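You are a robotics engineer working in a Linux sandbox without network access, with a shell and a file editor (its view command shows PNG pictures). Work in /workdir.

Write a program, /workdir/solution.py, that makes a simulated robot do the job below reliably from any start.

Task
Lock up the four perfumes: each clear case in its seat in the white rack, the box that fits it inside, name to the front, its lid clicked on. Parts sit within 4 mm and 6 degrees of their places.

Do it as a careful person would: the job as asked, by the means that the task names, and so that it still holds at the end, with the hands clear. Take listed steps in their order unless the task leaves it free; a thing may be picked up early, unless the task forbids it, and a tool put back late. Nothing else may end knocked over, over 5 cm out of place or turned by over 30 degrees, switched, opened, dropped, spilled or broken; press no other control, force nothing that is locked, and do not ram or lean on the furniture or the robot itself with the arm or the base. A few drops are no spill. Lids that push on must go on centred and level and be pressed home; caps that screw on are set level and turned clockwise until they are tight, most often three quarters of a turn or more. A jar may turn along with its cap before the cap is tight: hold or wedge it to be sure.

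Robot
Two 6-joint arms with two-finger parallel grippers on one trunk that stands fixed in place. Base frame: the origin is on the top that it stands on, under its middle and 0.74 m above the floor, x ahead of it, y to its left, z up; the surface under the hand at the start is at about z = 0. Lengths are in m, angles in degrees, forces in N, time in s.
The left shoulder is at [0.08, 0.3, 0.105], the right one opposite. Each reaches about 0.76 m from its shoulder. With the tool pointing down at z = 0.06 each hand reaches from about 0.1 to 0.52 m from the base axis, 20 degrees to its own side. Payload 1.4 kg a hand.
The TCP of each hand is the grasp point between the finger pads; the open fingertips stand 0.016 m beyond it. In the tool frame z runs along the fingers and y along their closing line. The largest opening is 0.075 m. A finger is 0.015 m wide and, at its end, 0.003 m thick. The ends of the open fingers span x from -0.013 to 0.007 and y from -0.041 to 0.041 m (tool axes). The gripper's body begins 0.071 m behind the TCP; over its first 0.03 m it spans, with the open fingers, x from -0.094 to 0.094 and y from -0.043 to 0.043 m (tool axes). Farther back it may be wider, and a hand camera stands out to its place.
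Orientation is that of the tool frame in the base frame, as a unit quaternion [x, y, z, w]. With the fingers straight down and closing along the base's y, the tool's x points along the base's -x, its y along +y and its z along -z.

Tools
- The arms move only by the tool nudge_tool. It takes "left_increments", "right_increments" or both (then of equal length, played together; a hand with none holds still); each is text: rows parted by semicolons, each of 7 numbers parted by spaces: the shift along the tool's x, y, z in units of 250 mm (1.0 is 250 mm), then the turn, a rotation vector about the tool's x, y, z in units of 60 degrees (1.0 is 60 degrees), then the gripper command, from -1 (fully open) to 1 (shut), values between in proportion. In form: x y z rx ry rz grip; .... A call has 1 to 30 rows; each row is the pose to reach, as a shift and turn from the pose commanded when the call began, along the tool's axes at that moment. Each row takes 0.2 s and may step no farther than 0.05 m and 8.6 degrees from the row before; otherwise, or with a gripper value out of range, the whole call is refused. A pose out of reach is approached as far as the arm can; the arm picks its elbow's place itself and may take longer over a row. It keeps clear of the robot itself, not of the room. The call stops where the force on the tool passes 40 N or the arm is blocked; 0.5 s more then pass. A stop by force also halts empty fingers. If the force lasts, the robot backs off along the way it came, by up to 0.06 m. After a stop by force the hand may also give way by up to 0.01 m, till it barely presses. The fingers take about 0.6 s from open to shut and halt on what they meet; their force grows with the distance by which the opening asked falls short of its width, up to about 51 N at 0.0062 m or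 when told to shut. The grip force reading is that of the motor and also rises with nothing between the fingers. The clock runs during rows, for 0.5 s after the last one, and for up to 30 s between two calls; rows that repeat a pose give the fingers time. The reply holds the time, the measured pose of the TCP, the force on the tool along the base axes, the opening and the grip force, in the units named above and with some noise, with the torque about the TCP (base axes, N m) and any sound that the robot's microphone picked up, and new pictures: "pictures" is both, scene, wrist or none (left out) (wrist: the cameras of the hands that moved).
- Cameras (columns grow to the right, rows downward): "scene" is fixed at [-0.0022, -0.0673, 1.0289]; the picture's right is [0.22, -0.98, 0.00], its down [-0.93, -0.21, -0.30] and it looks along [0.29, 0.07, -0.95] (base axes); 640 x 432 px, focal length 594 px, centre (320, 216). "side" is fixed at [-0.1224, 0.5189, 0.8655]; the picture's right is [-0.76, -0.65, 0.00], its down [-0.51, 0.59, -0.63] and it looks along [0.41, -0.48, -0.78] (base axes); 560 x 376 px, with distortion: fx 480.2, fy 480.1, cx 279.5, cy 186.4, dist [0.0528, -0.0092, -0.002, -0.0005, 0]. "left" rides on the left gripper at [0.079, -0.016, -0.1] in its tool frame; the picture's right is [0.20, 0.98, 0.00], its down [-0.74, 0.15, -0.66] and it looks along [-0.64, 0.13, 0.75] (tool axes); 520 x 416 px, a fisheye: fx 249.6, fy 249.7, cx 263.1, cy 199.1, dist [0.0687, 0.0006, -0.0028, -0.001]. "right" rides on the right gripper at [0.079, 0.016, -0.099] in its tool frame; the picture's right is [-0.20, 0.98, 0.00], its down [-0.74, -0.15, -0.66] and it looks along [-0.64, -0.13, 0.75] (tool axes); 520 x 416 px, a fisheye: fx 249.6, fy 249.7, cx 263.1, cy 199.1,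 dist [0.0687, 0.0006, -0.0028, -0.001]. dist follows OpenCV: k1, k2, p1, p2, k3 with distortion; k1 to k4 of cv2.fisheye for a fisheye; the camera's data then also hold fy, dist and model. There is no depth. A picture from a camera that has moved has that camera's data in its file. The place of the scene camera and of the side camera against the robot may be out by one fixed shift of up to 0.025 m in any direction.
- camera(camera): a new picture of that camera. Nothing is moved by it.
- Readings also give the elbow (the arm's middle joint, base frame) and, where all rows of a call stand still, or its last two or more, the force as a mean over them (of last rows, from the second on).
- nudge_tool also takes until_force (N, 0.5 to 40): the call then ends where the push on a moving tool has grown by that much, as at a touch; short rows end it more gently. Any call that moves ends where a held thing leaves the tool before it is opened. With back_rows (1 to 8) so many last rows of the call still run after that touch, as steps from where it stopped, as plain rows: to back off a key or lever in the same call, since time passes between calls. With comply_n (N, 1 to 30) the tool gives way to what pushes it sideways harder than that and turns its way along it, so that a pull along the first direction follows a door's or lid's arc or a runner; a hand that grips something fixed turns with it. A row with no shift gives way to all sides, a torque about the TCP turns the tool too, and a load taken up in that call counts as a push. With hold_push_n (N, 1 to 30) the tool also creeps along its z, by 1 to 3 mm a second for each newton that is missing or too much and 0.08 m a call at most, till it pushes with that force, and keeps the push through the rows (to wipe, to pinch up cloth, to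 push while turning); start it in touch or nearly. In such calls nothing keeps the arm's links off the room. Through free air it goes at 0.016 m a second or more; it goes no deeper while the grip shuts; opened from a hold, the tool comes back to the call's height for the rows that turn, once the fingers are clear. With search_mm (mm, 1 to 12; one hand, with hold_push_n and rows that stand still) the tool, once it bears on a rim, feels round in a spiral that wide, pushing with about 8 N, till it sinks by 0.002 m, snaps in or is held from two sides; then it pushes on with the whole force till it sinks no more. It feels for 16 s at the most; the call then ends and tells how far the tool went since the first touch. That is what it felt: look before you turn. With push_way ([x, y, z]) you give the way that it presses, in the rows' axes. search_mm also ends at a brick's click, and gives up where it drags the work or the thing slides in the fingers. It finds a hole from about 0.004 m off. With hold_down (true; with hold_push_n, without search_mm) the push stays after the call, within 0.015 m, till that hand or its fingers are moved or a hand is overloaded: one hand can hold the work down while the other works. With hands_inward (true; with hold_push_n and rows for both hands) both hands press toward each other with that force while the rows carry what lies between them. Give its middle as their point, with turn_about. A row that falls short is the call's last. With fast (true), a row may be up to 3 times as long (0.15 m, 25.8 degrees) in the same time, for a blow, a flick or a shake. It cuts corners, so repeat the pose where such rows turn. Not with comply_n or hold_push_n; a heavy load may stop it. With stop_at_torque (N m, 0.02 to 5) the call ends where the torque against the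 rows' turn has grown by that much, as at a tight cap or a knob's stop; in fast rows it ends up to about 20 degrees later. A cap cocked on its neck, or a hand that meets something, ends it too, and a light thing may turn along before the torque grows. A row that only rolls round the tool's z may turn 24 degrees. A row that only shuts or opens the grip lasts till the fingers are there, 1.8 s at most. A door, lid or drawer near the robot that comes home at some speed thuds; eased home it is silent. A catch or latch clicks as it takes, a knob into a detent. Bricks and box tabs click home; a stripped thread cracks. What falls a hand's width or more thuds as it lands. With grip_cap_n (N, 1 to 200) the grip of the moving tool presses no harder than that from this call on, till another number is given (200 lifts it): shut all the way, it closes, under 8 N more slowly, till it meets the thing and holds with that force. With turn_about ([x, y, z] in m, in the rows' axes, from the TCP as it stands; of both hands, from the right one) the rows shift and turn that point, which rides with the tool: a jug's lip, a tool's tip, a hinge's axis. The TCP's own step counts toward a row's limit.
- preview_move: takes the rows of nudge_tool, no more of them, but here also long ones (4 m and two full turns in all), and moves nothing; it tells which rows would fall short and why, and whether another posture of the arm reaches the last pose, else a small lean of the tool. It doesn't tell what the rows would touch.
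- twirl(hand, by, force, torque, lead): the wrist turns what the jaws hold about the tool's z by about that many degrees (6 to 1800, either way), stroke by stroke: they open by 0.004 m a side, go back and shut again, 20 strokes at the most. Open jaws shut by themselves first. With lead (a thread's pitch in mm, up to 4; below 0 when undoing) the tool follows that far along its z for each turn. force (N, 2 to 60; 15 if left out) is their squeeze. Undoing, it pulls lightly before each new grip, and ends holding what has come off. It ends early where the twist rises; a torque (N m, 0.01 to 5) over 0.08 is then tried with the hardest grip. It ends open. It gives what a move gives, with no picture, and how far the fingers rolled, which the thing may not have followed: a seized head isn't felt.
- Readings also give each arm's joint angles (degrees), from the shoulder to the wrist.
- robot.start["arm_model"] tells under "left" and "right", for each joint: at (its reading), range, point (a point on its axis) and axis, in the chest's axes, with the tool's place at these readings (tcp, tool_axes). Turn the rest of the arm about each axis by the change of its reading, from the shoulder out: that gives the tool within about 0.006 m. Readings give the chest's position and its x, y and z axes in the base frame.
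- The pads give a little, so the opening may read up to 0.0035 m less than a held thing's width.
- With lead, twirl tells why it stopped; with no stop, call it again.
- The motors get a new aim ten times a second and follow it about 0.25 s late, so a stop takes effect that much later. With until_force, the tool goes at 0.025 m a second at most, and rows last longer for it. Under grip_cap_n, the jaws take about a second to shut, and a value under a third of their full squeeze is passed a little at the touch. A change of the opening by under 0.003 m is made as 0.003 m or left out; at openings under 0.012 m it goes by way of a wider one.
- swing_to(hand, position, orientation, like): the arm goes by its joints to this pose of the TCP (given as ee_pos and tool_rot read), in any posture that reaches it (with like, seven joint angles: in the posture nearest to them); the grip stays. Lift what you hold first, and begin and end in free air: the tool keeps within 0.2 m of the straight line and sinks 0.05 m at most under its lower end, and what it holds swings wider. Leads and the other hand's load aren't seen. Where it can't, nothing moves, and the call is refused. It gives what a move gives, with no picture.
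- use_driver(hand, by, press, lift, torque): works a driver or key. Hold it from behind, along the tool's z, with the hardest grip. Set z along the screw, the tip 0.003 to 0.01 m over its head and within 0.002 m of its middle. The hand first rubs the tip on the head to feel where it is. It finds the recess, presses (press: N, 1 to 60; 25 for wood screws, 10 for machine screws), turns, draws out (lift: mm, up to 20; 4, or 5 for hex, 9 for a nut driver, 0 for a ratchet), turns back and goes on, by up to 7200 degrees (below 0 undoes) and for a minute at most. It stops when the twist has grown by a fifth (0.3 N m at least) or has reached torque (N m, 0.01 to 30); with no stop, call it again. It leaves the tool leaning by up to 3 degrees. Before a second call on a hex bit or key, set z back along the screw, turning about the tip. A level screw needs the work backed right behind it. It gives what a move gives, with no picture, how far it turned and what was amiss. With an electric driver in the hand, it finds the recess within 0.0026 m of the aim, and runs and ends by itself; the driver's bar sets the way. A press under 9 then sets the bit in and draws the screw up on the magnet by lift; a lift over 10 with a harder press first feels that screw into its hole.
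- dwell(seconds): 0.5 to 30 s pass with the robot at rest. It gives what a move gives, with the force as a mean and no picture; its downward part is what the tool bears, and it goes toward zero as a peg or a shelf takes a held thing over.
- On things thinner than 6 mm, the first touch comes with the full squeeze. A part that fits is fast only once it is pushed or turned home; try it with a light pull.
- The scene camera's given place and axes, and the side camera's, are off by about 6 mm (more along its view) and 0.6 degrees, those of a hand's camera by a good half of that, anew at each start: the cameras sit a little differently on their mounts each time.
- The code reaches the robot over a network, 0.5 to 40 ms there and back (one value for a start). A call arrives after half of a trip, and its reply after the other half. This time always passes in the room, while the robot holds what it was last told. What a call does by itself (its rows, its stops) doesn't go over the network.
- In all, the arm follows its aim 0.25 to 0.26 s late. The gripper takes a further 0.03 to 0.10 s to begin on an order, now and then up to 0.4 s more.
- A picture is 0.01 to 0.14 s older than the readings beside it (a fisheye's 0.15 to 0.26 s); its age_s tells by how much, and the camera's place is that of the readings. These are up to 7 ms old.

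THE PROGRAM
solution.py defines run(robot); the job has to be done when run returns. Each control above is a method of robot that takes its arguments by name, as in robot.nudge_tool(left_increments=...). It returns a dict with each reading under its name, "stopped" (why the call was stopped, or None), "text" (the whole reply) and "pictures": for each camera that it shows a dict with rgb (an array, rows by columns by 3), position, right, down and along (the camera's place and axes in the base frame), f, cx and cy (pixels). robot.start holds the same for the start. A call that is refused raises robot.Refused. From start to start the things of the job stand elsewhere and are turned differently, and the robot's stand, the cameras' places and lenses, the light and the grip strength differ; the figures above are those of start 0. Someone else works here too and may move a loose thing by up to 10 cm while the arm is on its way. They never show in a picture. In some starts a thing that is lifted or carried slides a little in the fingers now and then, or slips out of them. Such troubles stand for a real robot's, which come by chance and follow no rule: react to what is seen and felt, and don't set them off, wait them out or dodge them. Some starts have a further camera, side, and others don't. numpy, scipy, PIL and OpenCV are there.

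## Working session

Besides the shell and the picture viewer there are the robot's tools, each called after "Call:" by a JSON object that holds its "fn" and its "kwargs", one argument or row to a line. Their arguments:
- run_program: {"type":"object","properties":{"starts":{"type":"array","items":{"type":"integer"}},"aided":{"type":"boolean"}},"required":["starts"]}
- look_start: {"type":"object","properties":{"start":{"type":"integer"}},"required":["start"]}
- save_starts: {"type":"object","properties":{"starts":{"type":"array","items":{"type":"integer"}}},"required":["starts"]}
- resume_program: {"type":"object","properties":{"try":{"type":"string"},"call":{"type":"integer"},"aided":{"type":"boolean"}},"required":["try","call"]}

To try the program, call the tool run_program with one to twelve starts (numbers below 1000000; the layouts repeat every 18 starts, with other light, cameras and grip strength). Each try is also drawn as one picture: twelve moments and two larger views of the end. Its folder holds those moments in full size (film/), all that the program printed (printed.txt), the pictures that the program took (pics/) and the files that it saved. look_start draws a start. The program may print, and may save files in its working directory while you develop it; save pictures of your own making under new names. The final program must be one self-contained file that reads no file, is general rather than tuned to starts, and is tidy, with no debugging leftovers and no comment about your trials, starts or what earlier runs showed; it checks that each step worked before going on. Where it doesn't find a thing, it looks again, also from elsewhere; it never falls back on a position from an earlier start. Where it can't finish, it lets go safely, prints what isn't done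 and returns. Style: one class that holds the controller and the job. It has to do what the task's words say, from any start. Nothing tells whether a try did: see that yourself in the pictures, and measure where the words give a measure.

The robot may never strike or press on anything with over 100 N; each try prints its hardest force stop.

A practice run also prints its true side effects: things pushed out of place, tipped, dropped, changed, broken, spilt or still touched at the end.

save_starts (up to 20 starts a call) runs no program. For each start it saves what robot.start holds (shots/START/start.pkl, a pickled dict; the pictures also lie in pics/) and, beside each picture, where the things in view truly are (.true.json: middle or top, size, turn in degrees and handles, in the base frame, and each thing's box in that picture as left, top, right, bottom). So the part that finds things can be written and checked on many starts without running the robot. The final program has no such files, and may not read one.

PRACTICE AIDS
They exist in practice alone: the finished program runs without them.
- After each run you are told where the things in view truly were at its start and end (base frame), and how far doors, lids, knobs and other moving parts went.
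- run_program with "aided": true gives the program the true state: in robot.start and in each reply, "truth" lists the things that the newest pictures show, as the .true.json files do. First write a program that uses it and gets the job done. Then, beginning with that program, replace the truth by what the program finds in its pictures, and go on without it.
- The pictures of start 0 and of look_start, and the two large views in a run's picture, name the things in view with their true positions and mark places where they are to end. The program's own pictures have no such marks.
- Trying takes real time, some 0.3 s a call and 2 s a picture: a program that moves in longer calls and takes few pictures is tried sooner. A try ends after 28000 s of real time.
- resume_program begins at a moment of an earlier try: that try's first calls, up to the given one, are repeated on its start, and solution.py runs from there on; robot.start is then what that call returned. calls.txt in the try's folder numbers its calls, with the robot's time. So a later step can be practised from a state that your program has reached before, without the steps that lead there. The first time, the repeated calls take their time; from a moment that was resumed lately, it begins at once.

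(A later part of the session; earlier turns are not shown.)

View /workdir/runs/046_start585/film.png

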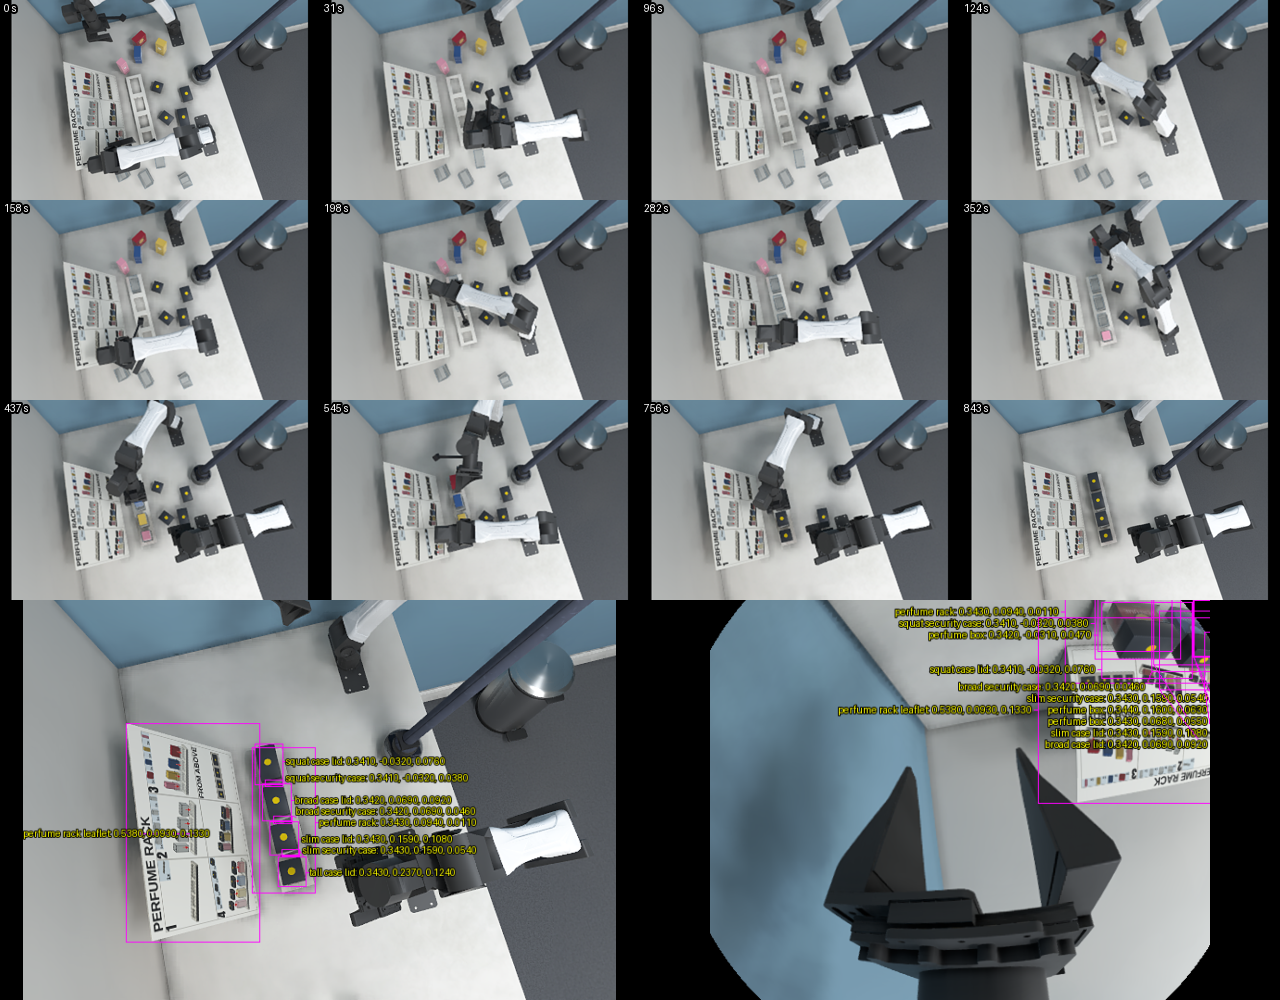

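```bash
cd /workdir; ls runs/046_start585 runs/046_start585/film; ls runs/046_start585/pics | tail -12; sed -n 900,1440p solution.py | head -c 28000
```

```text
runs/046_start585:
calls.txt
film
film.png
pics
printed.txt
solution.py

runs/046_start585/film:
00_0s.png
01_31s.png
02_96s.png
03_124s.png
04_158s.png
05_198s.png
06_282s.png
07_352s.png
08_437s.png
09_545s.png
10_756s.png
11_843s.png
384_left.json
384_left.png
385_right.json
385_right.png
389_left.json
389_left.png
390_right.json
390_right.png
396_left.json
396_left.png
397_right.json
397_right.png
            points = apply(pose @ face, np.dstack([across, 0 * up, up]))
            pixels, middle = self.project(picture, points), points.mean((0, 1))
            shown = self.lookup(picture.free, pixels) & self.unhidden(camera[:3, 3], apply(camera, points), thing)
            view = np.clip((unit(middle) @ (pose @ face)[:3, 1] - 0.15) / 0.4, 0, 1) * min(0.3 / np.linalg.norm(middle), 1)
            return self.lookup(picture.rgb, pixels), shown.all(1), view

        if thing.kind == 'lid':
            colours, shown, view = patch(shift(0, 0, h) @ turn(0, -np.pi / 2), [-0.003, 0.003], [-0.003, 0.003])
            red, _, blue = colours.mean((0, 1))
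            score = (1 if red > 1.6 * blue else -1) * shown.all() * view
        elif thing.kind == 'box':
            across = np.array([-0.4, -0.36, -0.12, -0.04, 0.04, 0.12, 0.36, 0.4]) * w
            for half, (low, high) in enumerate(((DISC * h - 0.22 * w, DISC * h + 0.22 * w), np.multiply(LABEL, h))):
                colours, shown, view = patch(turn(2, half * np.pi) @ shift(0, -d / 2, 0), across, np.arange(low, high, 0.002))
                middle, left, right = (np.log(part.mean(1)) for part in (colours[:, 2:6], colours[:, :2], colours[:, 6:]))
                change = np.minimum(np.linalg.norm(middle - left, axis=1), np.linalg.norm(middle - right, axis=1))
                marked = change ** 2 / (change ** 2 + (0.65 * BOX_COLOURS[thing.index][1]) ** 2) - 0.4
                score += (marked * shown).sum() / 5 * view
        return score

    def orient(self, thing):
        """Turns a thing's frame to match its marks. Returns how sure its top, and a box's front, then are."""
        scores = thing.marks + 0.002 * np.trace(thing.sides, axis1=1, axis2=2)
        self.relabel(thing, thing.sides[scores.argmax()])
        rivals = (thing.sides[:, 2, 2] < 0.5) | (thing.sides[:, 1, 1] < 0.5) & (thing.kind == 'box')
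        return scores.max() - scores[rivals].max(initial=-np.inf)

    def read_survey(self, pictures):
        """Finds everything in pictures from all over the table."""
        own = {hand: [p for p in pictures if p.hand == hand] for hand in SIDE}
        if not all(self.revisit(own[hand], self.find_rack) for hand in SIDE):
            self.things['rack'].found = False
            raise Trouble('the rack is not in sight')
        self.revisit(pictures, self.track)
        for kind, views, area in (('lid', pictures, (0.06, 0.42, -0.42, 0.42)), ('box', own['right'], (0.1, 0.66, -0.52, 0)),
                                  ('case', own['left'], (0.1, 0.66, 0, 0.56))):
            self.find_standing(kind, views, area)
            self.revisit(pictures, self.track)
            for thing in self.things.values():
                if thing.kind == kind and not any(thing.name in p.used for p in pictures):
                    self.reset(thing.name, None, shift(np.mean(area[:2]), np.mean(area[2:]), 0), np.zeros(6))
                    thing.found = False
        x, y = self.pose('rack')[:2, 3]
        _, pose = self.candidates(self.things['leaflet'], pictures, (x + 0.06, x + 0.19, y - 0.1, y + 0.15), np.eye(4), 2)[0]
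        self.reset('leaflet', None, pose, np.zeros(6))
        cases = [self.pose(t.name)[1, 3] for t in self.things.values() if t.kind == 'case' and t.found]
        self.clutter = max(cases, default=0.35) + 0.08

    # ------------------------------------------------------------------ planning

    @staticmethod
    def hand_points(opening):
        """Points on the hand with the radius to keep round each, in tool axes."""
        points = [(0.079, 0, -0.1, 0.024), (0.04, 0, -0.125, 0.012), (0, 0, -0.125, 0.012),
                  (-0.044, 0, -0.125, 0.036), (-0.044, 0, -0.165, 0.04)]
        for s in (-1, 1):
            for z, back, thick in ((0.016, -0.007, 0.003), (0, -0.014, 0.007), (-0.016, -0.024, 0.012),
                                   (-0.033, -0.035, 0.017), (-0.052, -0.048, 0.023), (-0.071, -0.09, 0.023)):
                points += [(x, s * (opening / 2 + y), z, 0) for x in (0.007, back) for y in (0, thick)]
            points += [(x, s * 0.032, -0.085, 0.014) for x in (-0.082, -0.056, -0.03, -0.005)]
        points += [(x, 0, -0.085, 0.014) for x in (-0.082, -0.044, -0.005)]
        return np.array(points)

    def arm_points(self, hand, q):
        """Points along the arm's links with their radii."""
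        frames = chain(hand, q + self.mean[hand, 'zero'])
        local = ((1, [(0, 0, 0.09), (0, 0, 0.18), (0, 0, 0.264)], 0.05),
                 (2, [(0.07, 0, 0.06), (0.13, 0, 0.06), (0.19, 0, 0.06), (0.245, 0, 0.06)], 0.042),
                 (3, [(0.074, 0, 0), (0.074, 0, 0.04)], 0.042))
        points = np.concatenate([apply(self.mean[hand, 'base'] @ frames[k], np.array(p)) for k, p, _ in local], -2)
        return points, np.concatenate([np.full(len(p), radius) for _, p, radius in local])

    def arm_blocks(self, hand, q, berth=0):
        """Blocks (pose, size) that cover an arm and a berth round it."""
        points, radii = self.arm_points(hand, q)
        blocks = [(shift(*(p - [0, 0, r])), (2 * r,) * 3) for p, r in zip(points, radii + berth)]
        return blocks + [(self.hand_pose(hand, q) @ shift(0.005, 0, -0.2 - berth), np.add((0.2, 0.13, 0.22), [2 * berth, 2 * berth, berth]))]

    def obstacles(self, hand, ignore=(), other_arm=PARK):
        """Blocks (pose, size) that the hand must not touch."""
        blocks = [(shift(0, 0, -1), (4, 4, 1))] + [(shift(x, y, 0), size) for x, y, size in STAND]
        blocks += self.arm_blocks(OTHER[hand], other_arm)
        blocks.append((shift(0.4, self.pose('rack')[1, 3] - 1.02, 0), (2, 1, 1)))
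        blocks.append((shift(1.19, 0, 0), (1, 3, 1)))
        blocks.append((shift(0.4, self.clutter + 0.5, 0), (2, 1, 0.11)))
        blocks.append((shift(0.96, self.clutter + 0.5, 0), (1, 1, 0.28)))
        ignore = {*ignore, self.arms[hand].held} - {None}
        return blocks + [self.block(t) for t in self.things.values() if t.found and not ignore & {t.name, t.parent}]

    def clearance(self, hand, poses, opening, blocks, held=None):
        """For each tool pose, the least gap between the arm and the blocks.

        held gives the points of a thing in the hand, in tool axes.
        """
        local = self.hand_points(opening)
        if held is not None:
            local = np.vstack([local, np.pad(held, ((0, 0), (0, 1)))])
        links, link_radii = self.arm_points(hand, self.hand_joints(hand, poses))
        gap = np.full(poses.shape[:-2], 0.05)
        for points, radii in ((apply(poses, local[:, :3]), local[:, 3]), (links[..., 2:, :], link_radii[2:])):
            flat = points.reshape(-1, 3)
            middle, reach = (flat.max(0) + flat.min(0)) / 2, np.linalg.norm(np.ptp(flat, axis=0)) / 2
            for T, size in blocks:
                if box_distance(middle, T, size) < reach + 0.1:
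                    gap = np.minimum(gap, (box_distance(points, T, size) - radii).min(-1))
        return gap

    def held_points(self, hand):
        name = self.arms[hand].held
        return None if name is None else apply(self.mean[name], box_points(self.things[name].size, (4, 3, 5)))

    @staticmethod
    def strain(q, spare=0):
        """A cost for postures near the joints' limits; infinite where no room is left to spare."""
        room = np.minimum(q - LOW, HIGH - q) / DEG - MARGIN
        cost = 2 * (np.clip(1 - room / [10, 10, 25, 6, 30, 8], 0, None) ** 2).sum(-1) + 0.05 * ((q - PARK)[..., 4:] ** 2).sum(-1)
        return np.where((room < np.maximum(spare * np.array([2, 2, 8, 2.5, 4, 5]), -MARGIN)).any(-1), np.inf, cost)

    def grasps(self, thing):
        """All ways to hold a thing, as the tool's poses in its frame. The first is the present one, if it is held."""
        sink, axes, rows = {'case': 0.008, 'box': 0.004, 'lid': 0.005}[thing.kind], np.eye(3), []
        for closing in np.flatnonzero(thing.size < 0.0725):
            for out in (sign * axes[face] for face in range(3) if face != closing for sign in (1, -1)):
                point = [0, 0, thing.size[2] / 2] + out * (thing.size / 2 - sink)
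                for y in (axes[closing], -axes[closing]):
                    square = frame(np.c_[np.cross(y, -out), y, -out], point)
                    rows += [(square @ turn(1, -tilt), tilt) for tilt in np.arange(-50, 61, 5) * DEG]
        pose, tilt = (np.array(column) for column in zip(*rows))
        body = self.hand_points(OPEN)
        body = body[body[:, 3] > 0]
        free = (box_distance(apply(pose, body[:, :3]), np.eye(4), thing.size) - body[:, 3]).min(-1) > 0.008
        pose, tilt = pose[free], tilt[free]
        top = (pose @ turn(1, tilt))[:, 2, 2] < -0.9
        if thing.parent in SIDE:
            now = inv(self.mean[thing.name])
            nearest = np.linalg.norm((pose - now)[:, :3] * [1, 1, 1, 50], axis=(1, 2)).argmin()
            pose, tilt, top = np.vstack([now[None], pose]), np.r_[tilt[nearest], tilt], np.r_[top[nearest], top]
        width = thing.size[np.abs(pose[:, :3, 1]).argmax(1)]
        cost = 3 * (width > 0.066) + 2 * (width > 0.07) + 0.3 * (width > 0.05) + 0.2 * ((tilt - 15 * DEG) / (25 * DEG)) ** 2
        cost += min(thing.setbacks, 4) / 2 * self.random.random(len(cost))
        return SimpleNamespace(pose=pose, tilt=tilt, top=top, width=width, cost=cost)

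    @staticmethod
    def stations(poses, rise, back=BACK):
        """For tool poses at a thing: these, the poses drawn back from it, and those lifted with it."""
        return np.stack([poses, poses @ shift(0, 0, -back), shift(0, 0, rise) @ poses])

    def reach_cost(self, hand, poses, rise, spare, back=BACK):
        strain = self.strain(self.hand_joints(hand, self.stations(poses, rise, back)), spare).max(0)
        return np.where(poses[..., 2, 2] > -0.3, np.inf, strain)

    def station_cost(self, hand, poses, widths, rise, blocks, spare, back=BACK):
        """The cost of taking or leaving a thing with each of these tool poses.

        With spare, there has to be room for the errors of the steps that come before.
        """
        cost = self.reach_cost(hand, poses, rise, spare, back)
        for width in set(widths):
            k = np.flatnonzero(np.isfinite(cost) & (widths == width))
            if len(k):
                stations = self.stations(poses[k], rise)
                gap = self.clearance(hand, stations, min(width + 0.012, OPEN), blocks).min(0)
                body = self.clearance(hand, stations, 0.02, blocks[1:]).min(0)
                cost[k] += np.where(gap < 0.002 + 0.003 * spare, np.inf, 3 * np.clip(1 - gap / 0.012, 0, 1) ** 2
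                                    + 2 * np.clip(1 - body / 0.02, 0, 1) ** 2)
        return cost

    def goal(self, thing):
        """What a thing goes into or onto, its pose there, and how far it travels once it has entered."""
        case, box = self.mates(thing)
        if thing.kind == 'case':
            return 'rack', shift(SEATS[thing.index], 0, SEAT_FLOOR), RACK_SIZE[2] - SEAT_FLOOR
        if thing.kind == 'box':
            backward = self.pose(case.name)[:3, 0] @ self.pose('rack')[:3, 0] < 0
            return case.name, shift(0, 0, CASE_FLOOR) @ turn(2, backward * np.pi), case.size[2] - CASE_FLOOR
        foot = case.size[2] - LID_OVERLAP
        return case.name, shift(0, 0, foot), CASE_FLOOR + box.size[2] - foot

    def halves(self, thing):
        """The half turns that a thing may have at its goal. A box faces the front, also where it rides in its case."""
        _, box = self.mates(thing)
        if box.parent == thing.name:
            return [int(self.mean[box.name][0, 0] < 0)]
        return [0] if thing is box else [0, 1]

    def goal_options(self, hand, thing, grasps):
        """For each grasp, the cost of putting the thing in its place, and the half turn to do it with.

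        The usual room to spare is given up only at a high cost.
        """
        parent, pose, depth = self.goal(thing)
        blocks = self.obstacles(hand, [thing.name, parent][:1 + (thing.kind != 'case')])
        foot = inv(grasps.pose)[:, 0, 3] + 0.02 * np.cos(grasps.tilt)
        sight = 1.5 * np.clip((foot - 0.07) / 0.015, 0, None) ** 2 + 0.5 * ((grasps.tilt - 20 * DEG) / (20 * DEG)) ** 2
        sight += (thing.kind == 'lid') * np.clip((grasps.tilt - 30 * DEG) / (6 * DEG), 0, None)
        costs = np.full((2, len(sight)), np.inf)
        present = (np.arange(len(sight)) == 0) & (thing.parent in SIDE)
        for half in self.halves(thing):
            tools = self.pose(parent) @ pose @ turn(2, half * np.pi) @ grasps.pose
            for k, spare in ((grasps.top & ~present, 0.5), (grasps.top & present & (not thing.bad_grip), 0)):
                costs[half, k] = np.min([14 * cut + self.station_cost(hand, tools[k], grasps.width[k], depth + 0.02 * (1 - cut), blocks,
                                                                      spare - cut, LEAST_BACK if cut else BACK) for cut in (0, 0.5, 1)], 0)
        return costs.min(0) + sight, costs.argmin(0)

    def rise(self, thing):
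        """How far a thing has to be lifted to be well clear of the table and of whatever it stands in."""
        points, rises = apply(self.pose(thing.name), box_points(thing.size, (4, 3, 9))), np.arange(0.02, 0.12, 0.005)
        hollow = [t for t in self.things.values() if t.found and t.kind == 'case' and t is not thing]
        inside = [any(box_distance(points + [0, 0, rise], self.pose(t.name), t.size).min() < -0.003 for t in hollow) for rise in rises]
        return rises[np.argmin(inside)] + 0.01

    def pick_options(self, hand, thing, grasps):
        """For each grasp, the cost of picking the thing up where it is, and the tool's pose for that."""
        leans = np.array([0, 6, -6, 12, -12, 18, -18]) * DEG
        poses = self.pose(thing.name) @ grasps.pose @ turn(1, grasps.tilt) @ turn(0, leans)[:, None] @ turn(1, -grasps.tilt)
        costs = np.full(poses.shape[:2], np.inf)
        if thing.parent in SIDE:
            costs[0, 0] = 0 if thing.parent == hand else np.inf
        else:
            blocks, rise = self.obstacles(hand, [thing.name]), self.rise(thing)
            for price, back in ((0, BACK), (7, LEAST_BACK)):
                for k, lean in enumerate(leans):
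                    left = (costs.min(0) > price + 2) & np.isinf(costs[k]) & (grasps.width + 0.1 * abs(lean) < OPEN)
                    cost = self.station_cost(hand, poses[k, left], grasps.width[left], rise, blocks, 0, back)
                    costs[k, left] = price + abs(lean) / (4 * DEG) + cost
        return costs.min(0) + grasps.cost, poses[costs.argmin(0), np.arange(costs.shape[1])]

    def stands(self, thing, grasps):
        """Random poses in which the thing can be set down on the table.

        Returns them with the cost of a stop there, and what it costs each hand at least to reach them with each grasp.
        """
        x, y = np.meshgrid(np.arange(0.12, 0.52, 0.01), np.arange(-0.4, 0.44, 0.01))
        spots = np.c_[x.ravel(), y.ravel(), np.full(x.size, 0.01)]
        blocks = [b for b in self.obstacles('left', [thing.name])[1:] if b[0][2, 3] < 0.08]
        room = np.min([box_distance(spots, T, size) for T, size in blocks], 0)
        hand_points, upright = self.hand_points(OPEN), not thing.fallen
        poses, stops, costs = [], [], []
        for number, rest in enumerate(rests(thing)[:1 if upright else 6]):
            gap = room - np.hypot(*(np.abs(rest[:2, :3]) @ thing.size)) / 2
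            k = self.random.choice(np.flatnonzero(gap >= min(0.015, gap.max())), 150 if number else 700)
            pose = shift(spots[k, 0], spots[k, 1], 0) @ turn(2, self.random.uniform(-np.pi, np.pi, len(k))) @ rest
            if thing.stand is not None and np.allclose(thing.stand[2], rest[2], atol=0.002):
                pose[0], gap[k[0]] = thing.stand, 0.06
            tools = rest @ grasps.pose
            low = (apply(tools, hand_points[:, :3])[..., 2] - hand_points[:, 3]).min(1)
            usable = (tools[:, 2, 2] < -0.3) & (low > 0.002)
            cost = np.full((len(k), len(SIDE), len(tools)), np.inf)
            for h, hand in enumerate(SIDE):
                cost[:, h, usable] = self.reach_cost(hand, pose[:, None] @ grasps.pose[usable], 0.03, 1)
            poses.append(pose)
            stops.append(REGRIP + np.clip(1 - gap[k] / 0.06, 0, 1))
            costs.append(cost.reshape(len(k), -1))
        return np.concatenate(poses), np.concatenate(stops), np.concatenate(costs)

    def plan(self, thing):
        """The next step for a thing on its cheapest way to the goal, with stops on the table to be gripped anew.

        There is none for a thing that is too hemmed in to be gripped.
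        """
        grasps = self.grasps(thing)
        count, hands = len(grasps.pose), list(SIDE)
        pick, tools = map(np.concatenate, zip(*(self.pick_options(hand, thing, grasps) for hand in hands)))
        goal, halves = map(np.concatenate, zip(*(self.goal_options(hand, thing, grasps) for hand in hands)))

        def step(way, stand=None):
            return SimpleNamespace(hand=hands[way // count], width=grasps.width[way % count], tool=tools[way],
                                   half=halves[way], stand=stand)

        if (pick + goal).min() < REGRIP + 1:
            return step((pick + goal).argmin())
        held = thing.parent in SIDE
        grasps.pose[0] = grasps.pose[0] @ shift(0, 0, -0.006 * held)  # the fingertips may brush the table at a stop
        stands, stop, reach = self.stands(thing, grasps)
        blocks, unchecked = [self.obstacles(hand, [thing.name]) for hand in hands], np.ones(len(stands), bool)
        extra = np.tile(grasps.cost, len(hands))
        extra[::count] += np.inf if held else 0
        for doubt in np.linspace(0, 2.5, 120) ** 2:
            ahead = goal
            for _ in range(5 if thing.fallen else 2):
                onward = (reach + (extra + ahead)).min(1) + stop + doubt * unchecked
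                ahead = np.minimum(goal, (reach + onward[:, None]).min(0))
            first = way = (pick + ahead).argmin()
            if not np.isfinite(pick[way] + ahead[way]):
                break
            path = []
            while goal[way] > ahead[way] and len(path) < 5:
                path.append((reach[:, way] + onward).argmin())
                way = (reach[path[-1]] + extra + ahead).argmin()
            if not unchecked[path].any():
                return step(first, stands[path[0]] if path else None)
            for k in {k for k in path if unchecked[k]}:
                reach[k] = np.concatenate([self.station_cost(hand, stands[k] @ grasps.pose, grasps.width, 0.03, b, 1)
                                           for hand, b in zip(hands, blocks)])
                unchecked[k] = False
        if np.isfinite(pick + goal).any():
            return step((pick + goal).argmin())
        way = hands.index(thing.parent) * count if held else 0
        for k in np.argsort(reach[:, way] + stop)[:100 * held]:
            tool = stands[k] @ grasps.pose[:1]
            if np.isfinite(self.station_cost(thing.parent, tool, grasps.width[:1], 0.03, blocks[way // count], 0)[0]):
                return step(way, stands[k])
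        if held or np.isinf(goal).all():
            raise Trouble('there is no way to its place')
        return None

    def plan_drag(self, thing):
        """A hand, the pose that sets its shut fingertips on top of a thing, and a shift toward more room."""
        middle = self.pose(thing.name) @ shift(0, 0, thing.size[2] / 2)
        top = middle[:3, 3] + [0, 0, (thing.size / 2 / (np.abs(middle[2, :3]) + 1e-6)).min()]
        ways = apply(turn(2, np.arange(36) * 10 * DEG), np.array([[0.05, 0, 0]]))
        points = apply(self.pose(thing.name), box_points(thing.size, (4, 4, 4))) + np.linspace(0.25, 1, 4)[:, None, None, None] * ways
        room = np.min([box_distance(points, T, size).min(-1) for T, size in self.obstacles('left', [thing.name])[1:]], 0)
        worth = np.minimum(room, 5 * room).mean(0) - 0.2 * np.linalg.norm((top + ways[:, 0])[:, :2] - [0.25, 0], axis=1)
        way = shift(*ways[(worth + self.random.normal(0, 0.001 * thing.setbacks, len(ways))).argmax(), 0])
        yaw, tilt = self.random.uniform([0, -20], [360, 45], (400, 2)).T * DEG
        tools = shift(*top) @ turn(2, yaw) @ turn(1, np.pi - tilt) @ shift(0, 0, -FINGERTIPS[0, 2])
        costs = np.array([sum(self.station_cost(hand, poses, 0 * tilt, 0.03, self.obstacles(hand, [thing.name]), 0)
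                              for poses in (tools, way @ tools)) + (tilt / 0.5) ** 2 for hand in SIDE])
        if np.isinf(costs).all():
            raise Trouble('it is out of reach')
        hand, k = np.unravel_index(costs.argmin(), costs.shape)
        return list(SIDE)[hand], tools[k], way

    def viewpoint(self, point, wish):
        """A free hand and its readings for a good view of a point; wish gives the cost of directions from there.

        The other arm is taken to be parked, unless it holds something; then it is left room to lower that.
        """
        options = []
        for hand, arm in self.arms.items():
            if arm.held is None:
                other = self.arms[OTHER[hand]]
                blocks = self.obstacles(hand, (), other.q if other.held else PARK)
                if other.held:
                    berth = 0.03 + 0.003 * self.things[other.held].setbacks
                    blocks += self.arm_blocks(OTHER[hand], other.q + np.array([0, 7, 2, 0, 0, 0]) * DEG, berth)
                azimuth, roll, slant, far = self.random.uniform([0, 0, 0.2, 0], [6.3, 6.3, 1.15, 1], (6000, 4)).T
                distance = 0.2 + 0.3 * far ** 2
                cameras = shift(*point) @ turn(2, azimuth) @ turn(0, np.pi - slant) @ turn(2, roll) @ shift(0, 0, -distance)
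                tools = cameras @ turn(0, -18 * DEG) @ inv(arm.camera)
                q = self.hand_joints(hand, tools)
                cost = self.strain(q) + wish(unit(cameras[:, :3, 3] - point)) + 0.2 * np.abs(q - arm.q).max(1) + 5 * distance
                k = np.flatnonzero(np.isfinite(cost) & (tools[:, 2, 3] > 0.16) & (cameras[:, 2, 3] > 0.17))
                k = k[np.argsort(cost[k])[:400]]
                if len(k):
                    k = k[self.clearance(hand, tools[k], OPEN, blocks) > 0.025][:40]
                for j in k:
                    near = point + 0.25 * (cameras[j, :3, 3] - point)
                    options.append((cost[j] + 2 * ~self.unhidden(cameras[j, :3, 3], near[None], None)[0], hand, q[j]))
        if not options and point[0] < 0.3:  # too near the shoulder; the lens is wide enough to aim farther out
            return self.viewpoint(point + [0.05, 0, 0], wish)
        if not options:
            raise Trouble('no place to look from')
        return min(options, key=lambda o: o[0])[1:]

    def route(self, hand, end):
        """A free path in the joints from where the arm is to the readings end."""
        arm = self.arms[hand]
        start, blocks, held = arm.q, self.obstacles(hand, (), self.arms[OTHER[hand]].q), self.held_points(hand)
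        ends = self.hand_pose(hand, np.array([start, end]))
        end_gaps = self.clearance(hand, ends, arm.opening, blocks, held)

        def lack(path):
            q = np.vstack([np.linspace(a, b, int(np.abs(b - a).max() / 0.05) + 2) for a, b in zip(path, path[1:])])
            poses = self.hand_pose(hand, q)
            away = np.linalg.norm(poses[:, None, :3, 3] - ends[:, :3, 3], axis=-1)
            wanted = np.minimum((end_gaps - 0.002 + 0.2 * away).min(1), 0.02)
            return (wanted - self.clearance(hand, poses, arm.opening, blocks, held)).max()

        paths = [np.array([start, end])]
        for a, b in ((0.12, 0.12), (0.3, 0.12), (0.12, 0.3), (0.3, 0.3), (0.5, 0.5), (0.8, 0.8)):
            paths.append(np.array([start, raised(start, a), raised(end, b), end]))
        for height in (0.05, 0.1):
            a, b = np.clip(self.hand_joints(hand, shift(0, 0, height) @ ends), LOW + 0.07, HIGH - 0.07)
            paths += [np.array([start, a, raised(a, share), raised(b, share), b, end]) for share in (0.1, 0.3, 0.5)]
        for scatter in np.linspace(0.1, 0.25, 150):
            vias = [raised(q, self.random.uniform(0.05, 0.8)) + self.random.normal(0, scatter, 6) for q in (start, end)]
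            paths.append(np.array([start, *np.clip(vias, LOW + 0.07, HIGH - 0.07), end]))
        lacks = []
        for path in paths:
            lacks.append(lack(path))
            if lacks[-1] <= 0:
                return path
        if min(lacks) > 0.008:
            raise Trouble('no free path')
        return paths[np.argmin(lacks)]

    # ------------------------------------------------------------------ moving

    def send(self, hand, aims, passed=(), **options):
        """Plays aims for the joints, a row for each, with more rows where a step is too long.

        passed lists the readings at which joints turn back on the way.
        """
        arm, rows = self.arms[hand], []
        aims = np.clip(aims, LOW, HIGH)
        for a, b in zip([arm.aim, *aims], aims):
            step = to_twist(inv(chain(hand, a)[-1]) @ chain(hand, b)[-1])
            count = int(max(np.linalg.norm(step[:3]) / 0.04, np.linalg.norm(step[3:]) / (7 * DEG))) + 1
            rows += list(np.linspace(a, b, count + 1)[1:])
        for part in (np.array(rows[k:k + 30]) for k in range(0, len(rows), 30)):
            steps = inv(chain(hand, arm.aim)[-1]) @ chain(hand, part)[-1]
            text = ';'.join(' '.join(f'{v:.6f}' for v in (*(to_twist(T) / spread(0.25, 60)), arm.grip)) for T in steps)
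            self.reply = self.robot.nudge_tool(**{hand + '_increments': text}, **options)
            self.snapped |= any(sound in str(self.reply.get('heard')) for sound in ('snap', 'click'))
            stopped, reached = self.reply['stopped'], self.readings(hand)
            short = stopped or 'out of reach' in self.reply['text']
            arm.aim, arm.adrift = (reached, True) if short else (part[-1], arm.adrift)
            slipped = arm.held and self.reply[hand + '_grip_width'] < arm.opening - 0.008
            if stopped or slipped:
                break
        self.arm_moved(hand, [reached] if stopped else [*passed, reached])
        if slipped:
            thing, arm.held = self.things[arm.held], None
            self.attach(thing.name, None)
            thing.found, thing.fallen = False, True
            raise Trouble('it slipped out of the fingers')
        if stopped or 'meet the other arm' in self.reply['text']:
            raise Trouble(stopped or 'the other arm is in the way')

    def follow(self, hand, path, pace=0.1, halt=True):
        """Moves along a path of readings. Each joint's aim leads by what its friction holds back."""
        arm, aims = self.arms[hand], []
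        lead = arm.aim - arm.q
        for a, b in zip([arm.q, *path], path):
            lead = np.where(np.abs(b - a) > 0.05 * DEG, np.sign(b - a) * BAND, lead)
            shares = np.linspace(0, 1, int(np.abs(b - a).max() / pace) + 2 + halt)[1:, None]
            aims += list(a + (b - a) * ((1 - np.cos(np.pi * shares)) / 2 if halt else shares) + lead)
        self.send(hand, aims + aims[-1:] * 2 + [path[-1]], path[:-1])

    def travel(self, hand, end):
        """Goes to the readings end on a free path."""
        arm = self.arms[hand]
        if np.abs(end - arm.q).max() > 1.5 * DEG:
            self.follow(hand, self.route(hand, end)[1:])
        if arm.adrift:
            self.attempt(self.anchor, hand)

    def anchor(self, hand):
        """Sets the aim outright, as it is only known roughly after a move that ended short."""
        arm = self.arms[hand]
        tool = chain(hand, arm.aim)[-1]
        self.reply = self.robot.swing_to(hand=hand, position=tool[:3, 3].tolist(), like=np.insert(arm.aim / DEG, 2, 0).tolist(),
                                         orientation=Rotation.from_matrix(tool[:3, :3]).as_quat().tolist())
        self.arm_moved(hand, [self.readings(hand)])
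        arm.
```

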